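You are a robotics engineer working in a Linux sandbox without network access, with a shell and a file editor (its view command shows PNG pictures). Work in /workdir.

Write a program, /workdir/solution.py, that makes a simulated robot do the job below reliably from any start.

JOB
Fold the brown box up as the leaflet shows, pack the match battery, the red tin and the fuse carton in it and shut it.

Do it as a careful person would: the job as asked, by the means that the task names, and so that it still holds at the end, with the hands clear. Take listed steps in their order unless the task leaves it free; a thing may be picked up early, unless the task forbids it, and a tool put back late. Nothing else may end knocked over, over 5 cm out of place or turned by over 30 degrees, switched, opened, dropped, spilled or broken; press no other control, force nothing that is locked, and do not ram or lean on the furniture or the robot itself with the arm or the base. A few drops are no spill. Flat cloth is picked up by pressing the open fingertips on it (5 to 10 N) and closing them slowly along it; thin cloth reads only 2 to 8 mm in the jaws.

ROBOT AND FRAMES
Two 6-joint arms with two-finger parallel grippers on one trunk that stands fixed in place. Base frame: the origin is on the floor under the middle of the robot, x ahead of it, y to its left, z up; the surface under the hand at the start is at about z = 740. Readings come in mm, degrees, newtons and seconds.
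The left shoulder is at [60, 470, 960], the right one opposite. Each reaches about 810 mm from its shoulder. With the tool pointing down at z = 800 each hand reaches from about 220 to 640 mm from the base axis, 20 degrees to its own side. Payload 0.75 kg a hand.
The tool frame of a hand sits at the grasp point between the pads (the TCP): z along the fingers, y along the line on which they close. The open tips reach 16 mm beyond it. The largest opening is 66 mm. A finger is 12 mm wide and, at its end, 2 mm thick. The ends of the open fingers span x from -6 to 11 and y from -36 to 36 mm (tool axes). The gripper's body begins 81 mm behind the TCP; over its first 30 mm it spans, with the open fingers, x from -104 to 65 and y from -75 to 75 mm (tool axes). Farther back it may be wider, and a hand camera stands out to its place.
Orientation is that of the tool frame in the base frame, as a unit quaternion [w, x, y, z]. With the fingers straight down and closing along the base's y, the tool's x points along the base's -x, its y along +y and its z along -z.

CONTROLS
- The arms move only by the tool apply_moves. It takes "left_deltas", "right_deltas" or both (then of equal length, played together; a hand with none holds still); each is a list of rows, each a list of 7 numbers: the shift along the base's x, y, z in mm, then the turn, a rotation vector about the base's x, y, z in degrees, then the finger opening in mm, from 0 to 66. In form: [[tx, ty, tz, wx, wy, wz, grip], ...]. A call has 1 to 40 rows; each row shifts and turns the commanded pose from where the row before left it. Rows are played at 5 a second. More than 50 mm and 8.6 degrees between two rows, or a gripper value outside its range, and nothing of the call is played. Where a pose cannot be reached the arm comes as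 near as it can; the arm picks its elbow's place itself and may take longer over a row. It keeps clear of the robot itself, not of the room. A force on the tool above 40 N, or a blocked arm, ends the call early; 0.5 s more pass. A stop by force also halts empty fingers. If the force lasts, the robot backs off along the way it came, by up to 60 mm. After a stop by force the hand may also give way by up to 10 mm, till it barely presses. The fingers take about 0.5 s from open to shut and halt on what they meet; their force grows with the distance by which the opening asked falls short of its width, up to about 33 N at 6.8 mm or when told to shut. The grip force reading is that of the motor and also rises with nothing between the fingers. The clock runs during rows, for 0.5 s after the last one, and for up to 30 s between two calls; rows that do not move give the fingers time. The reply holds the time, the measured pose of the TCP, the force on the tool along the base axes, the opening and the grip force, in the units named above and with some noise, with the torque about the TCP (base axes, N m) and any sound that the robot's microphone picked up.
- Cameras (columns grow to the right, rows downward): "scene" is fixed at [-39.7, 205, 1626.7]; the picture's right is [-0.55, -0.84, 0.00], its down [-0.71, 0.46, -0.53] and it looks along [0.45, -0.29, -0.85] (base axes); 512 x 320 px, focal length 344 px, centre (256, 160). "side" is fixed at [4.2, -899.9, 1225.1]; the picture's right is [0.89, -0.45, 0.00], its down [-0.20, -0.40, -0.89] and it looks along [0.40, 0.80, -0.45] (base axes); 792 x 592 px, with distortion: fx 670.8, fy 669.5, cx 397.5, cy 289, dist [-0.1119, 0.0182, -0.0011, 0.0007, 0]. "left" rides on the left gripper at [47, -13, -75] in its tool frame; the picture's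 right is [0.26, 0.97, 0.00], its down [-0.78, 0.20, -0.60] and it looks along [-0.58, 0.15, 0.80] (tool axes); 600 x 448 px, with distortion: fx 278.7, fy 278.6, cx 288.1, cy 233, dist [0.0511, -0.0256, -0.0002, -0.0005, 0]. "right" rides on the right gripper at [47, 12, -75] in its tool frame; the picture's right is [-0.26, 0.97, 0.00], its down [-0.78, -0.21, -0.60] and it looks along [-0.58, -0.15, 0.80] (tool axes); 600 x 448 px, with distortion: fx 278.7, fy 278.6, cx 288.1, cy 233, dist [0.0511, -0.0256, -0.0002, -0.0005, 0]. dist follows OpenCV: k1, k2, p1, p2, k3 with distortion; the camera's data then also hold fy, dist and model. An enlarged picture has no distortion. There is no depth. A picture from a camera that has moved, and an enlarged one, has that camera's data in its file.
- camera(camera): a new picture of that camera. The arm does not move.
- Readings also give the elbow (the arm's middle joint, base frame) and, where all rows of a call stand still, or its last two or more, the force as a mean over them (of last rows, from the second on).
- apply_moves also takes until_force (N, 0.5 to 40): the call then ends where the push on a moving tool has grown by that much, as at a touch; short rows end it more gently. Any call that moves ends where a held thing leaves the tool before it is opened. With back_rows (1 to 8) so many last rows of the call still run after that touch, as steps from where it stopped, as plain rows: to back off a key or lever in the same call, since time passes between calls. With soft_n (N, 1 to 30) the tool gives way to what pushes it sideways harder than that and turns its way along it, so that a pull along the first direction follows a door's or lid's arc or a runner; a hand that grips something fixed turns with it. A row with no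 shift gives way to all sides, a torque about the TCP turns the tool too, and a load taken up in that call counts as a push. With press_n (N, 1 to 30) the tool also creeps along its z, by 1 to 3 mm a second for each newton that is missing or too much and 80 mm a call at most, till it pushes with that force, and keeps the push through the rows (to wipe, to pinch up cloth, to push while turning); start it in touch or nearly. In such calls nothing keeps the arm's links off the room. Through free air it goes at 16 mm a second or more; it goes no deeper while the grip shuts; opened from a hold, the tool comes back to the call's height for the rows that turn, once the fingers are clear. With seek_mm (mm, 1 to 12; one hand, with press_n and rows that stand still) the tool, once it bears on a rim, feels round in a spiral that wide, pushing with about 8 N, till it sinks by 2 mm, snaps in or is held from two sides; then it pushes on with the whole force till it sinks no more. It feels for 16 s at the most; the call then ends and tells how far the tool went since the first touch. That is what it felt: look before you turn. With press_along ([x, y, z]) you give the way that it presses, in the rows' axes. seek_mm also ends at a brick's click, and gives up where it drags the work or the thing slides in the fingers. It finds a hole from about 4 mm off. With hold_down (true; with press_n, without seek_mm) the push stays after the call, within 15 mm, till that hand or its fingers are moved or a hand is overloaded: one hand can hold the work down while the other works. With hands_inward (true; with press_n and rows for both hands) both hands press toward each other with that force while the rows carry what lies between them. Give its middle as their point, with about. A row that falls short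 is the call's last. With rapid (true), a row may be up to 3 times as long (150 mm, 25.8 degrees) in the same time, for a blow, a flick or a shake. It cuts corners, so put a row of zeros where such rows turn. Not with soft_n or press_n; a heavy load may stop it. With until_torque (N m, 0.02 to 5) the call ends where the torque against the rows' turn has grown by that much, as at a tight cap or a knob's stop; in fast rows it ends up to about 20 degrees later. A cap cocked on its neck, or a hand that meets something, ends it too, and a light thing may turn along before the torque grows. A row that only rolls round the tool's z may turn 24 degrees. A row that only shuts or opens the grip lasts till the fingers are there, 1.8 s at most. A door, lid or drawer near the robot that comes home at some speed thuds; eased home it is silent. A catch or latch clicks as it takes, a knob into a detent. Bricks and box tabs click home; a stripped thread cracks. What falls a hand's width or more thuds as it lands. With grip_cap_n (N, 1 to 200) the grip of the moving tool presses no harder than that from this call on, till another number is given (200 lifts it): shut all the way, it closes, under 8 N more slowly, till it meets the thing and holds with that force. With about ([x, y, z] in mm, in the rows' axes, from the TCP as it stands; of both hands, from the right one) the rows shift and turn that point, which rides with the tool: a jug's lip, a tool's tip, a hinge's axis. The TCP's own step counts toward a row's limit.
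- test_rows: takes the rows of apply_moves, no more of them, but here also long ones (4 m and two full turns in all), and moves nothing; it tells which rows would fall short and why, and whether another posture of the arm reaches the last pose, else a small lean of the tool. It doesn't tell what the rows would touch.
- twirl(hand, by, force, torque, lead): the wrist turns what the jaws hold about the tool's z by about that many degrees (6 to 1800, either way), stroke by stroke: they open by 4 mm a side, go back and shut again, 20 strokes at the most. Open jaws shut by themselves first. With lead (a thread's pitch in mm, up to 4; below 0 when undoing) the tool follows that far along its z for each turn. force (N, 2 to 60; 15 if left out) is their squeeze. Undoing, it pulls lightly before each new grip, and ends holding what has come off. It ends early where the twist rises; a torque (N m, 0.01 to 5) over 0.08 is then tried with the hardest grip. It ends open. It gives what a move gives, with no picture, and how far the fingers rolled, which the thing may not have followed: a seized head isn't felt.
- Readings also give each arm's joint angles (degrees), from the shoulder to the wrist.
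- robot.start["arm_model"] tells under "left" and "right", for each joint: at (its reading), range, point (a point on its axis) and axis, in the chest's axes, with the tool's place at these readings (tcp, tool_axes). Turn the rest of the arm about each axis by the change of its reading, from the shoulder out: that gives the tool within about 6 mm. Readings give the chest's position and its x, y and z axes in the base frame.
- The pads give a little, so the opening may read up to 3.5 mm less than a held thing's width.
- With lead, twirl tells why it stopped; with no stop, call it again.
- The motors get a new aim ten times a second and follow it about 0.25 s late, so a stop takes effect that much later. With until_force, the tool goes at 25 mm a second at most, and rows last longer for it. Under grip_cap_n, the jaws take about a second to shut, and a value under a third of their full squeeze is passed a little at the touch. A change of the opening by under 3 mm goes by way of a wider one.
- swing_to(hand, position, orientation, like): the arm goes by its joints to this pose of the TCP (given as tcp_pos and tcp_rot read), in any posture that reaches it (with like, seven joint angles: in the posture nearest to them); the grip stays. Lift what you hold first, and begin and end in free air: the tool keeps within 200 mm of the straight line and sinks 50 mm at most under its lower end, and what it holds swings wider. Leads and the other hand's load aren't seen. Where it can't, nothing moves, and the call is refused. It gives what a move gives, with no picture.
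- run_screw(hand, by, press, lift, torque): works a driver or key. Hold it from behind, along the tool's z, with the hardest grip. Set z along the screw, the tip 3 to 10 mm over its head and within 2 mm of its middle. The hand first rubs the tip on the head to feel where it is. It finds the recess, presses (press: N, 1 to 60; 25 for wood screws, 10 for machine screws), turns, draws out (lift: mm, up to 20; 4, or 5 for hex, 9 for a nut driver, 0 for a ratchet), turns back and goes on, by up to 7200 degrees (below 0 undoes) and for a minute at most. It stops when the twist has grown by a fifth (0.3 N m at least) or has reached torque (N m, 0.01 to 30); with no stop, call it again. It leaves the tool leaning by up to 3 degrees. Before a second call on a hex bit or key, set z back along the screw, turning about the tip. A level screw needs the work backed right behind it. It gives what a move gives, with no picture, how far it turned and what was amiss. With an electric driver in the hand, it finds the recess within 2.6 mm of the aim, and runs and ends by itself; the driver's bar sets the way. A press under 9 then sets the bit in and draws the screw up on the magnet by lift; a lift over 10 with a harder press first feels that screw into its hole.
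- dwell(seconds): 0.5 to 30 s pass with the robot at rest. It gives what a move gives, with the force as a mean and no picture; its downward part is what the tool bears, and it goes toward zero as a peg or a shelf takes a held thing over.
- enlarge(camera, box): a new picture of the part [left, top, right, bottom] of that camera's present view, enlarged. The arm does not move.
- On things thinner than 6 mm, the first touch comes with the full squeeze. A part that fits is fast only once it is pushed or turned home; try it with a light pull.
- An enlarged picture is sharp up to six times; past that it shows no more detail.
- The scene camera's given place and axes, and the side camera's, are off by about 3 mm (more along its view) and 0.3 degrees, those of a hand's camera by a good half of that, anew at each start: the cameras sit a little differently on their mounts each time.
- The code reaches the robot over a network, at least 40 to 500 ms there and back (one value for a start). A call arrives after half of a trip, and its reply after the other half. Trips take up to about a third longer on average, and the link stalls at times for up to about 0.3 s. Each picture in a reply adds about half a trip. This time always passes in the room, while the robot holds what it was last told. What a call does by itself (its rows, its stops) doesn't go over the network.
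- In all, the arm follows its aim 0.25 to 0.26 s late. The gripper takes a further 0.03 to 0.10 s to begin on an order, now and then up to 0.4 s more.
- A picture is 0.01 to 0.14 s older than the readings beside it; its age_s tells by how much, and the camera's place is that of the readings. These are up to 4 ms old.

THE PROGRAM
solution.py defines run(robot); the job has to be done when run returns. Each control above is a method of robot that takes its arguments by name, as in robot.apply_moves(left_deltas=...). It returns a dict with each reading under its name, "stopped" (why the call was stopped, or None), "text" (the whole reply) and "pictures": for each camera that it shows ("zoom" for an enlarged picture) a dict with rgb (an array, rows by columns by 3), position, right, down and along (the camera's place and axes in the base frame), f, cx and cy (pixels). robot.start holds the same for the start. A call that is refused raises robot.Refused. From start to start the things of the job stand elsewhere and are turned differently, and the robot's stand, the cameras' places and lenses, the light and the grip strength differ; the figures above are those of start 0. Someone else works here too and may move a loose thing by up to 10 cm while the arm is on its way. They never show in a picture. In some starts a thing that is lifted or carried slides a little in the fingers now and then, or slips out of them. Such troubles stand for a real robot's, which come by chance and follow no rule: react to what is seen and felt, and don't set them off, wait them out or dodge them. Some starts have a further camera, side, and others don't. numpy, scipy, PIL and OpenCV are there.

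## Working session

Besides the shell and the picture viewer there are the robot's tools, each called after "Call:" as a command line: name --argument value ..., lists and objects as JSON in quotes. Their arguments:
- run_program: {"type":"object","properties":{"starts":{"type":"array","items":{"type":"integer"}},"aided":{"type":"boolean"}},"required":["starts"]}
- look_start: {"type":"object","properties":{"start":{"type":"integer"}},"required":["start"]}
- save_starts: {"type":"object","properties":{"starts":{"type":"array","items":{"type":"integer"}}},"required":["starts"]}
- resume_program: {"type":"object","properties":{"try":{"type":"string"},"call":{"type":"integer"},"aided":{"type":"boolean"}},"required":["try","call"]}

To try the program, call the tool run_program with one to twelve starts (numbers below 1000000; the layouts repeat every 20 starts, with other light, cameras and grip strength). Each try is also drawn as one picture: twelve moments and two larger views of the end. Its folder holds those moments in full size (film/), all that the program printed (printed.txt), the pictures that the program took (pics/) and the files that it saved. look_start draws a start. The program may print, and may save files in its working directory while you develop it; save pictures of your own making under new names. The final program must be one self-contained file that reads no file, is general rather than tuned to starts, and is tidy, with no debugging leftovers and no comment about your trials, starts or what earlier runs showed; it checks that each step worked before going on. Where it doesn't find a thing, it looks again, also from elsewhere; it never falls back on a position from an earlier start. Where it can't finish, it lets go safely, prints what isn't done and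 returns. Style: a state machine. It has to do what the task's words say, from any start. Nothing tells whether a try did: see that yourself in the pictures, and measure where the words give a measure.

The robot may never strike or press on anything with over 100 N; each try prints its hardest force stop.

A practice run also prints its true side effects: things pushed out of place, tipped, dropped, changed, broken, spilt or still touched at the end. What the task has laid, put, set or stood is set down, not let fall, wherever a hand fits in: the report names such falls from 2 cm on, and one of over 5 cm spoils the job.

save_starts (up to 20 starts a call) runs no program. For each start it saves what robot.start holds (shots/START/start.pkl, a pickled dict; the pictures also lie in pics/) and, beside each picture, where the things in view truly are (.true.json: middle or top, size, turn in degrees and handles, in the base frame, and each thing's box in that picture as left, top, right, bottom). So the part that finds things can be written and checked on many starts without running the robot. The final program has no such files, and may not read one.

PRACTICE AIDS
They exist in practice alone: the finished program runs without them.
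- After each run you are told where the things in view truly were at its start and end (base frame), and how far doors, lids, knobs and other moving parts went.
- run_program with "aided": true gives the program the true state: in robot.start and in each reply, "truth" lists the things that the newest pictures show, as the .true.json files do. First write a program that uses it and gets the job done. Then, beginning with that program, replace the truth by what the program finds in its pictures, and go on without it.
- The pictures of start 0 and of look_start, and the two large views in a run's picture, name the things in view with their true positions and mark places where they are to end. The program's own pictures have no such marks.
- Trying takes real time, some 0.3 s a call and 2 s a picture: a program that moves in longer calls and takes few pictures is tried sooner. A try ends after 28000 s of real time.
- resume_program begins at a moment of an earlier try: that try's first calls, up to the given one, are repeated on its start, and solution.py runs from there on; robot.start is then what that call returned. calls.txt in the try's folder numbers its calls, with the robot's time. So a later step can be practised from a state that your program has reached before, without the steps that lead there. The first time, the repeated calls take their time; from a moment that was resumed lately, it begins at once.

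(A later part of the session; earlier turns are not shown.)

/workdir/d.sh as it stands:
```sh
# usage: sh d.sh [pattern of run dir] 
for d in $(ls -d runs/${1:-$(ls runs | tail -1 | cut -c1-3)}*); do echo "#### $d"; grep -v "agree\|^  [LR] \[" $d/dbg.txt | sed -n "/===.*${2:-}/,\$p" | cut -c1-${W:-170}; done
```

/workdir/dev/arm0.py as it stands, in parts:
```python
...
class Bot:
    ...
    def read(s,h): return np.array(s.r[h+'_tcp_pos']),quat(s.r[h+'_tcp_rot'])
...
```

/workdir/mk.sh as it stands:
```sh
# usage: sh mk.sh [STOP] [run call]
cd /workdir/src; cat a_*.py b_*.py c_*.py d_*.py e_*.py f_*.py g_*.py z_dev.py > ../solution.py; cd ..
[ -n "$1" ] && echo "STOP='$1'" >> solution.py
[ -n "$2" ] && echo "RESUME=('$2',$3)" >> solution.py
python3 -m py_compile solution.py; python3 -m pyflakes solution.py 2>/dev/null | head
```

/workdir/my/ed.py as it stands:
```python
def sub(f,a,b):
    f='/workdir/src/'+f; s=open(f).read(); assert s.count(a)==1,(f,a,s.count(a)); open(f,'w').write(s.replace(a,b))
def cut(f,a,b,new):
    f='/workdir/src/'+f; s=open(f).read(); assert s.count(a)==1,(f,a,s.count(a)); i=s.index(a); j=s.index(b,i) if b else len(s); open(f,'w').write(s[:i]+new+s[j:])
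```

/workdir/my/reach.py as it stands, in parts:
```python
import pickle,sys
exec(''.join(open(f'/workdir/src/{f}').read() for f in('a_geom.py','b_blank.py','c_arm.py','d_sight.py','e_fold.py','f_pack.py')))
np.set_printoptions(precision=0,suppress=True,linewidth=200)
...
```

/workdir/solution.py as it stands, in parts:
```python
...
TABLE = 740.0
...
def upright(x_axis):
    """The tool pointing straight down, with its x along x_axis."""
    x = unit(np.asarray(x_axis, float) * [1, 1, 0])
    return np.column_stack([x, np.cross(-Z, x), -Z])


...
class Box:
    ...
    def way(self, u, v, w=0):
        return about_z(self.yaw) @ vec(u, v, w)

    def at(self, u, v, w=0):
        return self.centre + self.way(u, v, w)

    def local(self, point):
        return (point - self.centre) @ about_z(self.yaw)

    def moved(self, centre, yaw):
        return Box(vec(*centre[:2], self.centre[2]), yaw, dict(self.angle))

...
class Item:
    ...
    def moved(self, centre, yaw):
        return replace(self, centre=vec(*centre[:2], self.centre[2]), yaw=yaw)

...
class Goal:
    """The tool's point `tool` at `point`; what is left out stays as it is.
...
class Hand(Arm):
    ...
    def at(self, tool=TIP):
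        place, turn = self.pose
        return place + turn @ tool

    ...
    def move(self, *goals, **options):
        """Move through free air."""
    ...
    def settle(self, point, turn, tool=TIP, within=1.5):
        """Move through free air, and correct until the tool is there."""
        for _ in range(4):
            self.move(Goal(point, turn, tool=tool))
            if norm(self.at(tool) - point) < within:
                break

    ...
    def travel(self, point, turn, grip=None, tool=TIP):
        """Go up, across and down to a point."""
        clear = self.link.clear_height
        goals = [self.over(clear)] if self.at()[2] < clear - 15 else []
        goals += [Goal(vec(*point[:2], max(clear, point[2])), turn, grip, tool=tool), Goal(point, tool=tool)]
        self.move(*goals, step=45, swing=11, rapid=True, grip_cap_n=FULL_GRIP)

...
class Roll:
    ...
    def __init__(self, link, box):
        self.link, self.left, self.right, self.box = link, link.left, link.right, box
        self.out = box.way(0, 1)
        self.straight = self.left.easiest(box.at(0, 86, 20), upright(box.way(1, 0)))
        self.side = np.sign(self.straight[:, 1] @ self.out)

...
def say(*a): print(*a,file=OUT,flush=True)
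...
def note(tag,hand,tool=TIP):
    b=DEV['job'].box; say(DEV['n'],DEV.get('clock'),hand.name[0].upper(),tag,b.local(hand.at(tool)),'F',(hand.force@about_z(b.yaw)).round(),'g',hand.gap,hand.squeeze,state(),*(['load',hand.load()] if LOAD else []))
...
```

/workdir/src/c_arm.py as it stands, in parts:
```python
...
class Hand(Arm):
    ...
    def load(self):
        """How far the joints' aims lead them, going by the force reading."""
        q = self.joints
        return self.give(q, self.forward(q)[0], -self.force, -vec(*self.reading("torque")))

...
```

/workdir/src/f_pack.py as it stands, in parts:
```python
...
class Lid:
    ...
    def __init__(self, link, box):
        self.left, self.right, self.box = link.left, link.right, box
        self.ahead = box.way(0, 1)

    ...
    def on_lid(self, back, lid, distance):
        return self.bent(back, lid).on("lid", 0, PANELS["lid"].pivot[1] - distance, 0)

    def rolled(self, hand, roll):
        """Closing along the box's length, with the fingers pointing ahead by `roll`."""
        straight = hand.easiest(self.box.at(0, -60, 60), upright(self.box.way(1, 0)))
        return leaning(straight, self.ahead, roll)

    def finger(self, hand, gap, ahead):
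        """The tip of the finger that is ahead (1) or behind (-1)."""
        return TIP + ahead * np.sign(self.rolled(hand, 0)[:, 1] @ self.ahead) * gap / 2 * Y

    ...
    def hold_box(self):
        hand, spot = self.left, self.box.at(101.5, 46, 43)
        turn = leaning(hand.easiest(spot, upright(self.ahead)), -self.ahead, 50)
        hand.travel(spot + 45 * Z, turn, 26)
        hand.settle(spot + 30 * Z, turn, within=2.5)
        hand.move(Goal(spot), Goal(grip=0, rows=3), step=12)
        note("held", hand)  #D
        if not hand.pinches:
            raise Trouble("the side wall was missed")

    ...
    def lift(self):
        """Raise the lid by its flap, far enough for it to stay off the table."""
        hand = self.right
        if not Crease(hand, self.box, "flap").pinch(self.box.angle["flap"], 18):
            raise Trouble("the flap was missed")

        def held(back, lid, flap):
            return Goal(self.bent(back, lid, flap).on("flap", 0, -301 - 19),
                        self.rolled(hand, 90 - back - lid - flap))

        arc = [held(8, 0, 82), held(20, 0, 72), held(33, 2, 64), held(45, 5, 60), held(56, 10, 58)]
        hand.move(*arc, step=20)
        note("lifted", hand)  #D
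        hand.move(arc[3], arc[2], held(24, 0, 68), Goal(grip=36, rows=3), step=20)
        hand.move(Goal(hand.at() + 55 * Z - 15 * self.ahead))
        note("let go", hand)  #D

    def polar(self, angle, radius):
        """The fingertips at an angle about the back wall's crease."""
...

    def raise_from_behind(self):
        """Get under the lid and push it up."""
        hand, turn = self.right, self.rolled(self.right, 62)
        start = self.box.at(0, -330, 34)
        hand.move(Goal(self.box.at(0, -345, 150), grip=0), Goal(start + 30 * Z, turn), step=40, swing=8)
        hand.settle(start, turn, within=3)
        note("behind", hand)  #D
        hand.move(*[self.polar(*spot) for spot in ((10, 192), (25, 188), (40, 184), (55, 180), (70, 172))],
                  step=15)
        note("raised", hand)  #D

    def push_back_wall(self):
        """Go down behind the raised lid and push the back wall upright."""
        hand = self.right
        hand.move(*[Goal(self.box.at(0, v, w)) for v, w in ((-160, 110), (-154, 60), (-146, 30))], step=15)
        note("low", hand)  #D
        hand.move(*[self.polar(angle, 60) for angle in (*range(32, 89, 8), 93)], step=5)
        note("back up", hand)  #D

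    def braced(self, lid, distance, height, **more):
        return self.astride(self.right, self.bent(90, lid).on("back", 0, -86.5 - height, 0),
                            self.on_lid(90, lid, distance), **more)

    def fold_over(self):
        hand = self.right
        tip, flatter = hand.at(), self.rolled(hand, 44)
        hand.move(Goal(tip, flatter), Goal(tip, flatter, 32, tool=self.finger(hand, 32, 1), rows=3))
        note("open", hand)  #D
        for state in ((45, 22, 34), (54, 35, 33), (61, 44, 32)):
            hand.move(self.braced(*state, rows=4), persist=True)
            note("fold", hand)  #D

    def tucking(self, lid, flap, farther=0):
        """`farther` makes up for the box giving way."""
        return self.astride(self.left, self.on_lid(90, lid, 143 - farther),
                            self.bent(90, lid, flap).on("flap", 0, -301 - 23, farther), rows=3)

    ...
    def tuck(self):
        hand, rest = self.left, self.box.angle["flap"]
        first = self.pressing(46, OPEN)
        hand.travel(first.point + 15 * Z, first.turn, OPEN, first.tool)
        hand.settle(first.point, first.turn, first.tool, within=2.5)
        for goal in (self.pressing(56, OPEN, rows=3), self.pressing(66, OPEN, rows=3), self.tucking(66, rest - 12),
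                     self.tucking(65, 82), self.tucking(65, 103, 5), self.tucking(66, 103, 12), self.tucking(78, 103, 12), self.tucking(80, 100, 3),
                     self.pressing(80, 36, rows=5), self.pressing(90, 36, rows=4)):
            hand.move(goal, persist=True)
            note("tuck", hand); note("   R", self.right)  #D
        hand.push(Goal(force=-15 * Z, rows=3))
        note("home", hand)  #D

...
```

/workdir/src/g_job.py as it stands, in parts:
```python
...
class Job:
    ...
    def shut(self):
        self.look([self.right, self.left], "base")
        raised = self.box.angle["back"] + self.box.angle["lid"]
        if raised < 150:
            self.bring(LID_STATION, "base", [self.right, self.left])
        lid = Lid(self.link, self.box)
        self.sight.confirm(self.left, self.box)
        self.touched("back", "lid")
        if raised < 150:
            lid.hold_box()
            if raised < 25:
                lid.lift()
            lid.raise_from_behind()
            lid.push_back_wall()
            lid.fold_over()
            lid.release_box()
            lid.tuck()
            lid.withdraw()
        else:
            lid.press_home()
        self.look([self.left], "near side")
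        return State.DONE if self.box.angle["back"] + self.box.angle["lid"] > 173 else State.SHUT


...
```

View /workdir/runs/082_start9/film.png

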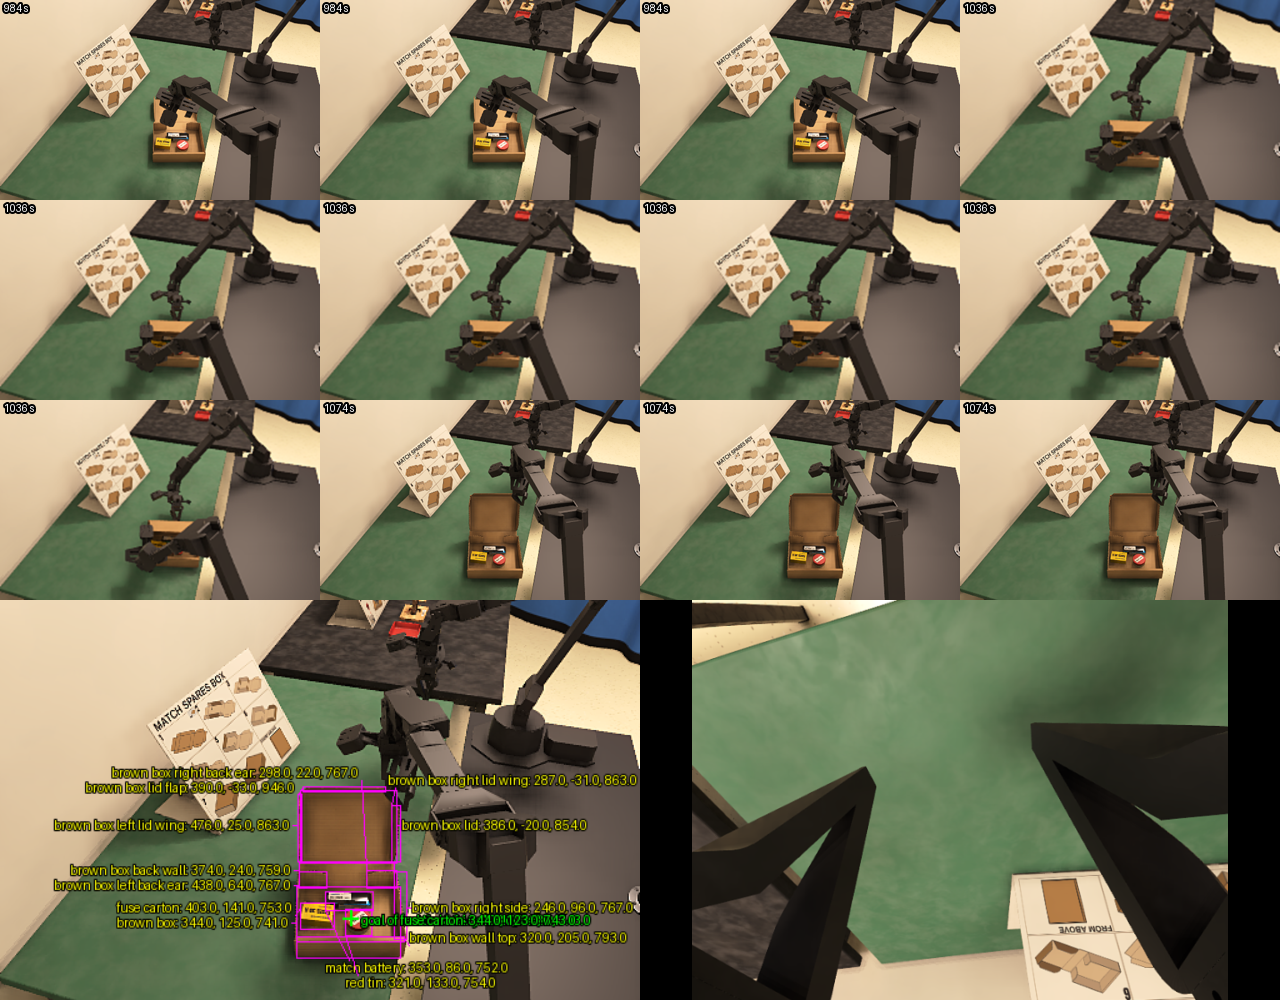

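```bash
cd /workdir; ls runs/082*/ runs/082*/film; cat sheet.py; grep -l "withdrawn" runs/*/dbg.txt; for r in $(grep -l "withdrawn" runs/*/dbg.txt | tail -3 | head -2); do echo $r; grep -A60 " held" $r | grep -v "  R \[" | tail -32 | cut -c1-170; done
```

```text
runs/082_start9/:
calls.txt
cp0539.pkl
cp0593.pkl
dbg.txt
film
film.png
look01.pkl
look02.pkl
pics
printed.txt
solution.py
start.pkl
trace.pkl

runs/082_start9/film:
00_984s.png
01_984s.png
02_984s.png
03_1036s.png
04_1036s.png
05_1036s.png
06_1036s.png
07_1036s.png
08_1036s.png
09_1074s.png
10_1074s.png
11_1074s.png
import sys,glob,cv2,numpy as np,os
cv2.imwrite("my/a.png",np.zeros((8,8,3),"u1"))
run=sorted(glob.glob('runs/*'),key=os.path.getmtime)[-1] if sys.argv[1]=='last' else 'runs/'+sys.argv[1]
pats=sys.argv[2].split(','); cols=int(sys.argv[3]) if len(sys.argv)>3 else 3; w=int(sys.argv[4]) if len(sys.argv)>4 else 500
f=sorted(set(x for p in pats for x in glob.glob(f'{run}/pics/*{p}*.png')))
if len(sys.argv)>5: f=eval('f['+sys.argv[5]+']')
ims=[]
for x in f:
    i=cv2.resize(cv2.imread(x),(w,int(w*.745)),interpolation=cv2.INTER_AREA); cv2.putText(i,os.path.basename(x)[:-4],(4,14),0,.5,(255,0,0),1); ims.append(i)
while len(ims)%cols: ims.append(0*ims[0])
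cv2.imwrite('my/a.png',np.vstack([np.hstack(ims[i:i+cols]) for i in range(0,len(ims),cols)]))
runs/082_start9/dbg.txt
runs/082_start9/dbg.txt
14 1004.8 L held [101.4  44.6  43.9] F [-3.  3.  3.] g 2.1 33.0  | 347 47 17
17 1010.1   pinched in [-4.1 14.8] out [-0.2 14.8] phi -0 F [ 1. -4.  3.] g 1.9 33.3 flap:89 | 347 46 17
18 1013.5 R lifted [   4.8 -172.1  206.2] F [-10. -11.  -3.] g 1.8 32.7 fbe:87 back:53 lid:13 flap:58 | 351 49 18
20 1017.7 R let go [   1.2 -296.3  169.7] F [ 1.  0. -4.] g 36.0 0.0 fbe:85 back:15 lid:-1 flap:66 | 347 48 17
22 1021.4 R behind [  -0.2 -330.2   33.4] F [-5.  0.  3.] g 0.1 25.4  | 347 48 17
23 1026.0 R raised [  -0.5 -147.   156.4] F [ 1. -1. -5.] g 0.1 25.1 fbe:88 nbe:87 back:62 lid:10 | 347 48 17
24 1029.1 R low [  20. -171.   47.] F [-14. -18.  21.] g 0.1 25.8 fbe:85 nbe:84 back:-0 lid:50 flap:82 | 359 63 16
   >> 25 stopped in row 10 (right hand): the arm was blocked; the commanded pose is now the measured one
25 1031.5 R back up [  27.4 -174.1   43.5] F [-5. -3.  2.] g 0.1 26.1 back:2 lid:44 flap:78 | 362 70 15
26 1033.5 R open [  30.2 -193.6   33.7] F [-4. -5.  8.] g 31.8 0.1 back:0 lid:52 flap:84 | 367 70 17
27 1035.1 R fold [  8.9 -82.9  52.3] F [-0. -6.  6.] g 37.1 0.4 fbe:88 nbe:88 back:62 lid:58 | 365 76 14
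28 1036.5 R fold [ -3.2 -70.7  52.6] F [ 1. -2. -2.] g 49.0 0.2 back:80 lid:50 | 363 75 14
29 1037.9 R fold [ -3.6 -64.4  52.7] F [ 0. -3. -3.] g 57.3 0.1 fbe:90 nbe:90 back:89 lid:47 | 363 75 14
35 1048.0 L tuck [ -0.3  65.4 137.3] F [ 4. -8. -0.] g 65.8 0.0 fbe:88 nbe:87 back:60 lid:26 flap:70 | 344 125 16
36 1049.4 L tuck [  0.4  75.9 115.3] F [-1. -1.  2.] g 65.8 0.0 back:58 lid:32 flap:96 | 344 125 16
37 1050.7 L tuck [  0.5  64.3 113.1] F [ 2. -8. -2.] g 38.9 0.0 flap:88 | 344 125 16
38 1051.9 L tuck [ -0.3  57.8 111.9] F [ 3. -7. -2.] g 34.8 0.0 flap:72 | 344 125 16
39 1053.1 L tuck [ -0.3  50.1 105.8] F [ 3. -7. -2.] g 29.1 0.1  | 344 125 16
40 1054.3 L tuck [ 0.2 45.3 99.7] F [-3.  6.  0.] g 27.0 0.0  | 344 125 16
41 1055.5 L tuck [-0.3 50.8 74.8] F [-0. -1.  2.] g 27.0 0.0  | 344 125 16
42 1056.7 L tuck [-0.1 61.1 68.3] F [ 0. -2.  3.] g 29.8 0.0  | 344 125 16
43 1059.0 L tuck [-1.2 72.9 77.3] F [-2.  6.  1.] g 36.3 0.1  | 344 125 16
44 1060.4 L tuck [ 2.5 73.6 53.6] F [-0. -1.  2.] g 36.3 0.0  | 344 125 16
45 1061.6 L home [ 1.  78.9 48.2] F [-1.  1.  2.] g 36.3 0.0  | 344 125 16
49 1068.1 R withdrawn [  -0.3 -257.9  169.5] F [ 1.  0. -4.] g 57.1 0.1 nbe:86 back:54 lid:27 flap:60 | 344 125 16
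   agree 359 0 95 mm 0.3
54 1073.7 LOOK 2 fs:90 ns:90 ffe:80 nfe:80 fbe:87 nbe:87 front:88 top:69 inner:102 back:43 lid:28 fw:87 nw:86 flap:72 | 342.6 119.0 16.0   TRUE top:88 inner:91 front:89 f
===== 54 1073.7 SHUT
```

```bash
cd /workdir; ls runs | tr '\n' ' '; for r in $(grep -l "home" runs/*/dbg.txt runs/*/printed.txt 2>/dev/null | grep -v 082 | tail -2); do echo $r; tail -48 $r | cut -c1-180; done
```

```text
002_start0 003_start0 004_start15 004_start18 004_start9 005_start15 006_start15 007_start15 008_start15 009_start15 010_start15 011_start15 012_start15 013_start15 014_start15 015_start15 016_start15 017_start15 018_start15 019_start15 020_start15 021_start15 022_start15 023_start15 024_start15 025_start15 026_start15 027_start15 028_start15 029_start15 030_start15 031_start15 032_start15 033_start15 034_start15 035_start15 036_start15 037_start15 038_start15 039_start15 040_start15 041_start15 042_start15 043_start15 044_start15 045_start15 046_start15 047_start15 048_start15 049_start15 050_start15 051_start15 052_start15 053_start15 054_start15 055_start15 056_start15 057_start15 058_start15 059_start15 060_start15 061_start15 062_start15 063_start15 064_start15 065_start15 066_start13 066_start9 067_start13 067_start9 068_start13 068_start9 069_start9 070_start9 071_start9 072_start9 073_start9 074_start9 075_start9 076_start9 077_start9 078_start9 079_start9 080_start9 081_start9 082_start9 runs/064_start15/dbg.txt
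6 841.7 tuck [  1.   60.6 137.4] F [ 6.2 -8.  -0.4] g 65.8 0.2 back:90 lid:53 flap:61 fw:89 nw:88 top:76 fs:88 ns:90 | 373 40 1
6 841.7    R [ -8.1 -74.7  55.8] F [ 1.1  0.4 -0.2] g 57.7 0.0 back:90 lid:53 flap:61 fw:89 nw:88 top:76 fs:88 ns:90 | 373 40 1
9 843.3 tuck [  0.4  74.3 116.2] F [ 3.3 -4.5  2.2] g 65.7 0.5 back:90 lid:64 flap:61 fw:89 nw:88 top:76 fs:88 ns:90 | 373 40 1
9 843.3    R [ -8.1 -74.6  55.9] F [ 0.5 -0.8 -0.6] g 57.7 0.0 back:90 lid:64 flap:61 fw:89 nw:88 top:76 fs:88 ns:90 | 373 40 1
12 844.9 tuck [  1.3  61.1 117. ] F [-4.7  5.7  1.8] g 40.3 0.1 back:90 lid:63 flap:61 fw:89 nw:88 top:76 fs:88 ns:90 | 373 41 1
12 844.9    R [ -8.  -75.5  56.1] F [ 0.4 -0.4 -0.4] g 57.7 0.1 back:90 lid:63 flap:61 fw:89 nw:88 top:76 fs:88 ns:90 | 373 41 1
15 846.7 tuck [  0.9  61.1 100.8] F [ 5.6 -4.6 -1. ] g 35.1 0.6 back:88 lid:72 flap:76 fw:89 nw:88 top:76 fs:88 ns:90 | 373 41 1
15 846.7    R [ -8.  -75.4  56.2] F [ 0.1 -0.7 -1. ] g 57.7 0.0 back:88 lid:72 flap:76 fw:89 nw:88 top:76 fs:88 ns:90 | 373 41 1
18 848.3 tuck [  1.3  59.9 100.7] F [ 5.8 -2.8 -0.8] g 30.2 0.6 back:86 lid:74 flap:87 fw:89 nw:88 top:76 fs:88 ns:90 | 372 37 1
18 848.3    R [ -6.8 -71.3  56.3] F [-0.3 -0.2 -1.1] g 57.8 0.4 back:86 lid:74 flap:87 fw:89 nw:88 top:76 fs:88 ns:90 | 372 37 1
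21 849.9 tuck [ 1.7 63.  90.1] F [0.8 0.4 2.9] g 29.9 0.6 back:86 lid:78 flap:89 fw:89 nw:88 top:76 fs:88 ns:90 | 372 36 1
21 849.9    R [ -6.8 -70.3  56.3] F [-0.2 -0.3 -1.3] g 57.8 0.1 back:86 lid:78 flap:89 fw:89 nw:88 top:76 fs:88 ns:90 | 372 36 1
24 851.5 tuck [ 2.3 64.3 82.8] F [-2.3  6.6 17.1] g 30.5 2.0 back:86 lid:79 flap:90 fw:89 nw:88 top:76 fs:88 ns:90 | 373 36 1
24 851.5    R [ -7.3 -70.6  56.2] F [ 0.1 -1.1 -0.8] g 57.7 0.6 back:86 lid:79 flap:90 fw:89 nw:88 top:76 fs:88 ns:90 | 373 36 1
27 854.2 tuck [-1.  64.6 89.6] F [-6.1  6.3 20.9] g 35.8 0.0 back:86 lid:79 flap:89 fw:89 nw:88 top:76 fs:88 ns:90 | 373 36 1
27 854.2    R [ -7.1 -70.8  56.2] F [ 0.3 -1.3  0.8] g 57.6 0.4 back:86 lid:79 flap:89 fw:89 nw:88 top:76 fs:88 ns:90 | 373 36 1
   >> stopped in row 3 (left hand): the force on the tool passed its limit at 49 N (the readings are from after the stop); the commanded pose is now the measured one
30 855.7 tuck [-1.2 64.8 89.3] F [-2.7  2.   1.6] g 38.0 0.5 back:86 lid:79 flap:89 fw:89 nw:88 top:84 fs:89 ns:90 | 374 36 1
30 855.7    R [ -7.  -71.6  56.5] F [ 0.4 -0.   0.1] g 57.6 0.7 back:86 lid:79 flap:89 fw:89 nw:88 top:84 fs:89 ns:90 | 374 36 1
33 857.3 home [-0.6 64.6 88.9] F [ 2.3  0.1 10.5] g 36.1 0.6 back:86 lid:79 flap:89 fw:89 nw:88 top:84 fs:89 ns:90 | 373 36 1
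36 None L off back:84 lid:65 flap:71 fw:89 nw:88 top:84 fs:89 ns:90 | 373 37 1
39 None R off back:76 lid:57 flap:71 fw:89 nw:88 top:84 fs:89 ns:90 | 373 37 1
42 None end back:75 lid:57 flap:71 fw:89 nw:88 top:84 fs:89 ns:90 | 373 37 1
runs/065_start15/dbg.txt
6 841.7 tuck [  1.   60.6 137.4] F [ 6.2 -8.  -0.4] g 65.8 0.2 back:90 lid:53 flap:61 fw:89 nw:88 top:76 fs:88 ns:90 | 373 40 1
6 841.7    R [ -8.1 -74.7  55.8] F [ 1.1  0.4 -0.2] g 57.7 0.0 back:90 lid:53 flap:61 fw:89 nw:88 top:76 fs:88 ns:90 | 373 40 1
9 843.3 tuck [  0.3  74.5 116.2] F [ 3.6 -5.   1.9] g 65.8 0.7 back:90 lid:64 flap:61 fw:89 nw:88 top:76 fs:88 ns:90 | 373 40 1
9 843.3    R [ -8.1 -74.6  55.9] F [ 0.5 -0.8 -0.6] g 57.7 0.0 back:90 lid:64 flap:61 fw:89 nw:88 top:76 fs:88 ns:90 | 373 40 1
12 844.9 tuck [  0.5  57.7 117.4] F [-4.9  6.5  1.9] g 40.4 0.2 back:90 lid:63 flap:65 fw:89 nw:88 top:76 fs:88 ns:90 | 373 43 1
12 844.9    R [ -8.  -77.5  56.1] F [ 0.4 -0.4 -0.5] g 57.7 0.1 back:90 lid:63 flap:65 fw:89 nw:88 top:76 fs:88 ns:90 | 373 43 1
15 846.5 tuck [  0.3  56.3 106.1] F [ 5.7 -4.8 -0.6] g 35.2 0.7 back:85 lid:73 flap:77 fw:89 nw:88 top:76 fs:88 ns:90 | 373 43 1
15 846.5    R [ -8.  -77.4  56.2] F [-0.  -0.7 -1. ] g 57.7 0.0 back:85 lid:73 flap:77 fw:89 nw:88 top:76 fs:88 ns:90 | 373 43 1
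18 848.1 tuck [  1.2  54.6 105.4] F [ 6.  -3.1 -0.5] g 29.4 0.9 back:85 lid:72 flap:98 fw:89 nw:88 top:76 fs:88 ns:90 | 373 36 1
18 848.1    R [ -7.7 -70.6  56.2] F [-0.2 -0.9 -1.1] g 58.0 0.3 back:85 lid:72 flap:98 fw:89 nw:88 top:76 fs:88 ns:90 | 373 36 1
21 849.7 tuck [  2.1  48.4 103.4] F [-5.9  7.5  2.5] g 27.9 1.3 back:85 lid:71 flap:115 fw:89 nw:88 top:76 fs:88 ns:90 | 373 36 1
21 849.7    R [ -7.4 -71.   56.1] F [-0.2 -1.6 -0.6] g 58.0 0.8 back:85 lid:71 flap:115 fw:89 nw:88 top:76 fs:88 ns:90 | 373 36 1
24 851.3 tuck [ 2.1 55.2 75.3] F [1.9 1.4 4.5] g 28.0 3.0 back:86 lid:81 flap:118 fw:89 nw:88 top:76 fs:88 ns:90 | 371 35 2
24 851.3    R [ -6.4 -70.1  56.1] F [ 0.3 -1.7 -1. ] g 58.0 0.7 back:86 lid:81 flap:118 fw:89 nw:88 top:76 fs:88 ns:90 | 371 35 2
27 853.0 tuck [ 0.7 61.2 68.4] F [ 0.7 -0.5  2.6] g 30.0 1.9 back:88 lid:82 flap:106 fw:89 nw:88 top:76 fs:88 ns:90 | 370 35 2
27 853.0    R [ -5.9 -69.7  56.1] F [ 0.2 -1.   0.9] g 57.6 0.2 back:88 lid:82 flap:106 fw:89 nw:88 top:76 fs:88 ns:90 | 370 35 2
30 855.6 tuck [ 0.3 69.5 77.4] F [-5.2  4.2  1.6] g 36.3 0.9 back:87 lid:83 flap:92 fw:89 nw:88 top:76 fs:88 ns:90 | 370 35 2
30 855.6    R [ -5.8 -69.7  56.2] F [ 0.7 -0.8 -0.2] g 57.6 0.1 back:87 lid:83 flap:92 fw:89 nw:88 top:76 fs:88 ns:90 | 370 35 2
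33 857.4 tuck [ 3.6 77.4 53.3] F [ 0.4 -2.   4. ] g 36.3 0.6 back:90 lid:90 flap:90 fw:89 nw:88 top:76 fs:89 ns:90 | 370 36 2
33 857.4    R [ -5.7 -70.6  56.3] F [-0.5 -0.2 -0.1] g 57.5 0.1 back:90 lid:90 flap:90 fw:89 nw:88 top:76 fs:89 ns:90 | 370 36 2
36 859.0 home [ 4.2 80.5 48.5] F [-0.5 -0.3  5.2] g 36.4 0.5 back:90 lid:92 flap:88 fw:89 nw:88 top:76 fs:90 ns:90 | 370 36 2
39 None L off back:87 lid:92 flap:88 fw:89 nw:88 top:76 fs:90 ns:90 | 370 36 2
42 None R off back:87 lid:92 flap:88 fw:89 nw:88 top:76 fs:90 ns:90 | 370 36 2
45 None end back:87 lid:92 flap:88 fw:89 nw:88 top:76 fs:90 ns:90 | 370 36 2
```

```bash
cd /workdir; python3 - <<'EOF'
import pickle,numpy as np
np.set_printoptions(precision=0,suppress=True,linewidth=200)
f=open('runs/082_start9/trace.pkl','rb'); T=[]
while True:
    try: T.append(pickle.load(f))
    except EOFError: break
for n,k,kw,r,_ in T:
    if 22<=n<=36 and k=='apply_moves':
        h='left' if 'left_deltas' in kw else 'right'
        print(n,h,len(kw[h+'_deltas']),'L',np.array(r['left_tcp_pos']),np.array(r['left_force']),r['left_finger_gap'],'R',np.array(r['right_tcp_pos']),np.array(r['right_force']),r['stopped'])
EOF
sed -n 560,580p runs/082_start9/calls.txt | cut -c1-200
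```

```text
22 right 2 L [418. 124. 788.] [-2.  2.  3.] 2.0 R [ 451. -284.  778.] [-5. -1.  3.] None
23 right 20 L [418. 124. 788.] [-2.  1.  2.] 2.0 R [ 399. -107.  903.] [ 2. -1. -5.] None
24 right 11 L [430. 139. 788.] [-2. 10.  5.] 2.1 R [ 424. -126.  792.] [ -9. -21.  21.] None
25 right 25 L [434. 144. 788.] [-4.  3.  3.] 1.8 R [ 431. -128.  788.] [-4. -4.  2.] stopped in row 10 (right hand): the arm was blocked; the commanded pose is now the measured one
26 right 7 L [437. 147. 788.] [-2.  3.  2.] 1.9 R [ 441. -140.  784.] [-3. -6.  8.] None
27 right 4 L [438. 148. 788.] [-1.  4.  1.] 2.4 R [389. -44. 797.] [ 1. -6.  6.] None
28 right 4 L [437. 147. 788.] [-2.  2.  1.] 2.4 R [374. -34. 801.] [ 2. -2. -2.] None
29 right 4 L [437. 147. 788.] [-1.  2.  1.] 2.4 R [372. -26. 804.] [ 1. -2. -3.] None
30 left 3 L [434. 144. 788.] [ 0. -0. -0.] 20.3 R [371. -25. 804.] [ 1. -2. -3.] None
31 left 4 L [408. 216. 838.] [ 4. -2. -4.] 20.3 R [371. -25. 805.] [ 2. -1. -3.] None
32 left 20 L [344.  97. 917.] [-1.  0. -3.] 65.8 R [371. -23. 810.] [ 0. -2. -2.] None
33 left 1 L [341.  96. 902.] [ 6. -8. -0.] 65.8 R [371. -23. 810.] [ 0. -1. -1.] None
34 left 1 L [340.  96. 906.] [ 6. -8. -1.] 65.8 R [371. -23. 810.] [ 0. -1. -1.] None
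35 left 3 L [335. 112. 890.] [ 6. -6. -0.] 65.8 R [370. -22. 810.] [ 0. -0. -0.] None
36 left 3 L [332. 122. 868.] [-0. -2.  2.] 65.8 R [370. -22. 810.] [ 2. -1. -2.] None
560 1020.4 s apply_moves
561 1021.4 s apply_moves
562 1026.0 s apply_moves
563 1029.1 s apply_moves
564 1031.5 s apply_moves
565 1033.5 s apply_moves
566 1035.1 s apply_moves
567 1036.5 s apply_moves
568 1037.9 s apply_moves
569 1039.1 s apply_moves
570 1040.5 s apply_moves
571 1045.1 s apply_moves
572 1046.0 s apply_moves
573 1046.8 s apply_moves
574 1048.0 s apply_moves
575 1049.4 s apply_moves
576 1050.7 s apply_moves
577 1051.9 s apply_moves
578 1053.1 s apply_moves
579 1054.3 s apply_moves
580 1055.5 s apply_moves
```

```bash
cd /workdir; cat > my/e1.py <<'EOF'
exec(open('/workdir/my/ed.py').read())
sub('f_pack.py','''        self.left, self.right, self.box = link.left, link.right, box
        self.ahead''','''        self.link, self.left, self.right, self.box = link, link.left, link.right, box
        self.ahead''')
sub('f_pack.py','''        hand.travel(spot + 45 * Z, turn, 26)
''','''        hand.travel(spot + self.box.way(0, 70, 60), turn, 26)
''')
cut('f_pack.py','''    def raise_from_behind(self):''','''    def braced(''','''    def raise_from_behind(self):
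        """Get under the lid and push it up and over, so that it stays steep."""
        hand, turn = self.right, self.rolled(self.right, 62)
        start = self.box.at(0, -330, 34)
        hand.travel(self.box.at(0, -345, 64), turn, 0)
        hand.settle(start, turn, within=3)
        note("behind", hand)  #D
        hand.move(*[self.polar(*spot) for spot in ((10, 192), (25, 188), (40, 184), (55, 180), (70, 172))],
                  step=18)
        note("raised", hand)  #D
        hand.move(*[Goal(self.on_lid(back, lid, 115)) for back, lid in ((78, 22), (86, 40), (89, 57))], step=18)
        note("over", hand)  #D
        hand.move(Goal(self.box.at(0, -110, 150)), Goal(self.box.at(0, -290, 140)))
        note("away", hand)  #D

    def push_back_wall(self):
        """Come in low behind the raised lid and push the back wall upright."""
        hand, turn = self.right, self.rolled(self.right, 62)
        hand.move(Goal(self.box.at(0, -280, 34), turn, 0))
        hand.settle(self.box.at(0, -200, 31), turn, within=3)
        note("low", hand)  #D
        hand.move(*[self.polar(angle, 60) for angle in (*range(32, 89, 8), 93)], step=12)
        note("back up", hand)  #D

''')
sub('f_pack.py','''            note("fold", hand)  #D
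''','''            note("fold", hand)  #D
        brace = self.box.local(hand.at(self.finger(hand, hand.gap, -1)))[1]
        say("   brace", brace)  #D
        self.box = self.box.moved(self.box.at(0, brace + 88), self.box.yaw)
        self.link.clear_height = TABLE + 205
''')
sub('f_pack.py','''self.tucking(65, 82), self.tucking(65, 103, 5), self.tucking(66, 103, 12), self.tucking(78, 103, 12), self.tucking(80, 100, 3),''','''self.tucking(65, 82), self.tucking(65, 103), self.tucking(66, 103, 5), self.tucking(78, 103, 5), self.tucking(80, 100),''')
sub('f_pack.py','''            note("tuck", hand); note("   R", self.right)  #D''','''            note("tuck", hand, self.finger(hand, hand.gap, 1))  #D''')
sub('g_job.py','''            lid.raise_from_behind()
''','''            if raised < 55:
                lid.raise_from_behind()
            else:
                self.right.travel(self.box.at(0, -290, 140), lid.rolled(self.right, 62), 0)
''')
sub('f_pack.py','''        note("let go", hand)  #D

    def polar''','''        self.link.clear_height = TABLE + 150
        note("let go", hand)  #D

    def polar''')
EOF
python3 my/e1.py; sh mk.sh '' 080_start9 539; echo "CAP=1" >> solution.py
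```

```text
(no output)
```

Call:
resume_program --try "080_start9" --call 539 --aided true

```text
start 9: the program ran to its end; ended at 1086 s after 61 calls; force stops 0; side effects: none; picture: runs/083_start9/film.png
truly, at the start (base frame, mm): brown box middle [422.0, -148.0, 741.0], turned 149.0 degrees; match battery middle [602.0, 150.0, 749.0], turned 8.0 degrees; brown box inside top [421.0, -149.0, 743.0], turned 149.0 degrees; red tin middle [600.0, 40.0, 751.0], turned 56.0 degrees; fuse carton middle [468.0, 115.0, 750.0], turned -58.0 degrees; brown box right back ear middle [256.0, -179.0, 741.0], turned to 0.0 degrees (shut 90.0, open 0.0); brown box back wall middle [364.0, -244.0, 741.0], turned to -0.0 degrees (shut 90.0, open 0.0); brown box right side middle [313.0, -83.0, 741.0], turned to 0.0 degrees (shut 90.0, open 0.0); brown box right lid wing middle [208.0, -279.0, 741.0], turned to 0.0 degrees (shut 90.0, open 0.0); brown box right front ear middle [371.0, 14.0, 741.0], turned to -0.0 degrees (shut 90.0, open 0.0); brown box lid middle [309.0, -336.0, 741.0], turned to 0.0 degrees (shut 90.0, open 0.0); brown box left back ear middle [474.0, -309.0, 741.0], turned to 0.0 degrees (shut 90.0, open 0.0); brown box front wall middle [480.0, -52.0, 741.0], turned to -0.0 degrees (shut 90.0, open 0.0); brown box left side middle [531.0, -213.0, 741.0], turned to 0.0 degrees (shut 90.0, open 0.0); brown box left lid wing middle [408.0, -399.0, 741.0], turned to 0.0 degrees (shut 90.0, open 0.0); brown box wall top middle [495.0, -27.0, 741.0], turned to -0.0 degrees (shut 90.0, open 0.0)
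truly, at the end (base frame, mm): brown box middle [341.0, 56.0, 741.0], turned -163.0 degrees; match battery middle [349.0, 18.0, 752.0], turned 104.0 degrees; red tin middle [317.0, 65.0, 754.0], turned 57.0 degrees; fuse carton middle [399.0, 73.0, 753.0], turned 8.0 degrees; brown box wall top middle [317.0, 136.0, 793.0], turned to 87.8 degrees (shut 90.0, open 0.0); brown box front wall middle [316.0, 139.0, 767.0], turned to 89.4 degrees (shut 90.0, open 0.0); brown box inner wall middle [318.0, 132.0, 768.0], turned to 91.4 degrees (shut 90.0, open 0.0); brown box lid flap middle [319.0, 129.0, 771.0], turned to 90.4 degrees (shut 90.0, open 0.0); brown box right front ear middle [248.0, 115.0, 767.0], turned to 89.6 degrees (shut 90.0, open 0.0); brown box lid middle [343.0, 51.0, 792.0], turned to 89.8 degrees (shut 90.0, open 0.0); brown box left lid wing middle [435.0, 83.0, 773.0], turned to 87.9 degrees (shut 90.0, open 0.0); brown box left side middle [439.0, 85.0, 767.0], turned to 89.5 degrees (shut 90.0, open 0.0); brown box right lid wing middle [248.0, 26.0, 773.0], turned to 87.8 degrees (shut 90.0, open 0.0); brown box right side middle [244.0, 26.0, 767.0], turned to 89.2 degrees (shut 90.0, open 0.0); brown box left back ear middle [435.0, -3.0, 767.0], turned to 89.8 degrees (shut 90.0, open 0.0); brown box back wall middle [366.0, -27.0, 767.0], turned to 90.3 degrees (shut 90.0, open 0.0)
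truly, parts that move: brown box right back ear turns from 90 (shut) to 0 (open) degrees: 0 at the start, 0 to 90.5 on the way, 89.8 at the end; brown box back wall turns from 90 (shut) to 0 (open) degrees: -0 at the start, -0 to 90.5 on the way, 90.3 at the end; brown box right side turns from 90 (shut) to 0 (open) degrees: 0 at the start, 0 to 89.3 on the way, 89.2 at the end; brown box right lid wing turns from 90 (shut) to 0 (open) degrees: 0 at the start, 0 to 87.8 on the way, 87.8 at the end; brown box right front ear turns from 90 (shut) to 0 (open) degrees: -0 at the start, -0 to 89.6 on the way, 89.6 at the end; brown box lid turns from 90 (shut) to 0 (open) degrees: 0 at the start, -1 to 89.8 on the way, 89.8 at the end; brown box left back ear turns from 90 (shut) to 0 (open) degrees: 0 at the start, 0 to 90.1 on the way, 89.8 at the end; brown box front wall turns from 90 (shut) to 0 (open) degrees: -0 at the start, -0 to 89.4 on the way, 89.4 at the end
The box is folded, packed and shut.
```

```bash
cd /workdir; W=220 sh d.sh
```

```text
#### runs/083_start9
===== 0 984.1 SHUT
10 998.2 LOOK 1 fs:91 ns:90 ffe:82 nfe:81 fbe:85 nbe:87 front:89 top:69 inner:102 fw:86 nw:87 flap:72 | 346.8 43.1 16.5   TRUE top:88 inner:91 front:89 fs:90 ns:89 fbe:84 nbe:83 fw:85 nw:86 flap:70 nfe:90 | 348 47 17
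14 1005.3 L held [102.1  44.8  44.9] F [-4.  4.  3.] g 2.0 33.0  | 347 47 17
18 1011.4   pinched in [-3.6 16.1] out [-0.1 16.1] phi -1 F [ 1. -5.  2.] g 1.5 32.9 flap:89 | 347 46 17
19 1014.8 R lifted [   4.3 -170.3  207.4] F [-10.  -9.  -2.] g 1.5 33.0 fbe:87 back:53 lid:13 flap:58 | 352 49 17
21 1019.0 R let go [  -4.4 -303.5  162.6] F [ 1. -1. -4.] g 35.9 0.1 fbe:85 back:15 lid:-1 flap:66 | 350 48 17
24 1023.1 R behind [  -0.9 -330.1   34.3] F [-6.  3.  3.] g 0.1 26.0  | 350 48 17
25 1026.9 R raised [   0.3 -150.   157.6] F [ 1. -1. -5.] g 0.1 25.7 fbe:88 nbe:87 back:61 lid:10 | 350 48 17
26 1029.7 R over [  4.5   4.5 117. ] F [-6. -5.  4.] g 0.1 25.7 fbe:90 nbe:90 back:90 lid:55 fw:88 | 350 48 17
27 1032.5 R away [  -3.6 -285.7  143.7] F [-7.  1.  2.] g 0.1 26.1 fbe:86 back:39 lid:23 fw:86 | 350 48 17
31 1037.1 R low [  -0.8 -197.8   31.6] F [ 4.  0. -4.] g 0.1 26.2 nbe:85 | 350 48 17
32 1040.5 R back up [  1.7 -87.2  60.5] F [-6. -4.  3.] g 0.1 25.3 fbe:89 nbe:89 back:86 lid:25 | 350 48 17
33 1042.4 R open [  1.5 -96.1  49.7] F [ 1. -0.  5.] g 32.0 0.8 lid:32 | 349 49 16
34 1043.8 R fold [  0.5 -85.6  48.8] F [-4. -3.  4.] g 36.8 0.0 back:90 | 349 49 16
35 1045.2 R fold [  3.9 -79.   50.8] F [-1. -5. -3.] g 48.7 0.0 lid:47 | 350 52 16
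36 1046.6 R fold [  2.4 -70.7  54.5] F [ 1. -4. -2.] g 57.6 0.1 lid:54 fw:88 | 349 52 15
   brace -90.3495805791318
41 1056.2 L tuck [  1.1  93.  134.1] F [ 3. -8.  0.] g 65.6 0.0 lid:50 flap:74 | 340 64 14
42 1057.4 L tuck [  0.6 106.6 113.2] F [ 4. -8. -0.] g 65.7 0.2 lid:61 flap:71 | 340 64 14
43 1058.7 L tuck [ -0.3  81.7 107. ] F [ 2. -6.  0.] g 40.3 0.9 back:85 lid:69 flap:84 | 341 60 15
44 1059.9 L tuck [  0.2  75.6 103.9] F [ 2. -6. -1.] g 35.2 0.9 lid:70 flap:98 | 341 59 15
45 1061.1 L tuck [  0.2  66.4 101. ] F [ 2. -2.  0.] g 29.7 1.7 flap:117 | 343 55 16
46 1062.9 L tuck [ 0.7 60.9 95. ] F [-1.  6.  4.] g 28.9 1.6 flap:125 | 344 54 16
47 1064.1 L tuck [ 0.9 67.9 64.7] F [0. 0. 3.] g 29.2 2.6 back:88 lid:79 nw:88 | 344 54 16
48 1065.8 L tuck [-1.1 71.3 59.3] F [1. 0. 2.] g 28.9 3.8 back:90 | 342 54 16
49 1068.0 L tuck [-1.9 85.5 77.4] F [-2.  6.  2.] g 36.4 0.1 back:88 lid:81 flap:94 | 342 55 17
50 1069.5 L tuck [-1.  90.8 55.3] F [ 0. -3.  3.] g 36.4 0.6 back:90 lid:89 flap:91 | 342 55 17
51 1070.7 L home [-0.8 73.4 54.2] F [-2.  1. 10.] g 36.2 0.0  | 342 55 17
55 1077.0 R withdrawn [   4.  -260.7  173.5] F [ 1.  0. -3.] g 57.8 0.0  | 341 56 17
60 1083.1 LOOK 2 fs:92 ns:90 ffe:82 nfe:79 fbe:87 nbe:87 front:86 top:68 inner:102 back:93 lid:85 fw:86 nw:83 flap:61 | 340.5 49.3 16.3   TRUE top:88 inner:91 front:89 fs:90 ns:89 fbe:90 nbe:90 back:90 lid:90 fw:88 nw:88
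```

```bash
cd /workdir; python3 - <<'EOF'
import pickle,numpy as np
np.set_printoptions(precision=1,suppress=True,linewidth=200)
f=open('runs/083_start9/trace.pkl','rb'); T=[]
while True:
    try: T.append(pickle.load(f))
    except EOFError: break
for n,k,kw,r,_ in T:
    if 33<=n<=52 and k=='apply_moves':
        h='left' if 'left_deltas' in kw else 'right'
        print(n,h,len(kw[h+'_deltas']),'L',np.array(r['left_tcp_pos']),np.array(r['left_force']),r['left_finger_gap'],'R',np.array(r['right_tcp_pos']),np.array(r['right_force']),r['right_finger_gap'])
EOF
```

```text
33 right 6 L [419.6 125.  789.1] [-0.2  0.7  1.7] 2.0 R [385.6 -54.8 801. ] [1.2 0.  4.7] 32.0
34 right 4 L [419.8 125.2 789.1] [-1.7  0.1  2.1] 2.0 R [381.8 -49.1 793.3] [-3.2 -4.3  3.7] 36.8
35 right 4 L [421.3 126.7 789.2] [-0.8  1.7  3. ] 2.1 R [383.1 -40.2 799. ] [ 0.4 -5.2 -2.7] 48.7
36 right 4 L [421.2 126.8 789.2] [-1.   2.6  1.9] 2.1 R [379.2 -30.8 805.2] [ 1.9 -3.7 -2.1] 57.6
37 left 3 L [420.1 127.5 788.4] [ 0.  -0.7 -0.9] 20.0 R [370.1 -22.8 807.1] [ 1.1 -1.7 -2.2] 57.6
38 left 4 L [393.1 206.7 839.8] [ 4.  -2.4 -4.7] 20.0 R [370.3 -22.6 807.6] [ 2.2 -1.2 -2.1] 57.6
39 left 20 L [346.2  92.5 916.9] [ 0.9 -0.6  2.5] 65.6 R [370.6 -22.1 808.9] [ 1.4 -0.7 -2.1] 57.6
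40 left 1 L [342.7  93.1 904. ] [ 5.7 -7.4 -0.1] 65.6 R [370.6 -21.9 809.1] [ 0.7 -0.6 -2. ] 57.6
41 left 3 L [338.1 107.2 887. ] [ 5.7 -7.1  0.1] 65.6 R [367.5 -19.5 809.4] [ 1.8  0.2 -2.5] 57.6
42 left 3 L [333.1 120.2 866.3] [ 5.9 -7.1 -0.4] 65.7 R [367.5 -19.4 809.6] [ 2.   0.8 -2.3] 57.6
43 left 3 L [334.  110.1 861.5] [ 3.5 -4.9  0.3] 40.3 R [367.6 -19.3 809.9] [ 0.1  1.7 -1.8] 57.6
44 left 3 L [331.4 109.6 859.8] [ 3.9 -5.5 -0.7] 35.2 R [368.1 -19.6 810.1] [ 0.1 -0.1 -2. ] 57.9
45 left 3 L [328.7 106.2 856.4] [ 2.9 -1.6  0.5] 29.7 R [372.  -22.7 809.9] [ 1.8 -1.7 -1.6] 58.3
46 left 3 L [330.5 101.3 850.3] [-3.   5.6  3.6] 28.9 R [372.9 -23.1 809.9] [ 2.2 -1.6 -2.9] 57.8
47 left 3 L [321.5 110.1 820.4] [0.2 0.2 2.7] 29.2 R [371.5 -22.2 809.9] [ 1.3 -0.8 -2.6] 58.2
48 left 3 L [317.9 113.4 814.9] [0.6 0.4 1.5] 28.9 R [369.5 -20.7 810.3] [ 0.8  0.7 -2.2] 57.9
49 left 8 L [331.9 113.2 830.2] [-3.2  5.1  2.1] 36.4 R [370.3 -20.8 810.5] [ 1.4 -0.2 -0.8] 57.9
50 left 4 L [330.6 118.6 808.4] [ 1.  -2.6  2.8] 36.4 R [369.1 -20.1 810.8] [ 0.4  0.7 -1. ] 57.9
51 left 3 L [330.7 119.4 807.1] [-2.   0.4 10.5] 36.2 R [369.1 -20.  810.9] [ 1.4  0.4 -1.8] 57.9
52 left 4 L [328.5 122.6 807.5] [ 1.1 -0.3 -0.2] 36.1 R [368.6 -19.4 810.9] [ 1.6  0.4 -0.9] 57.8
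```

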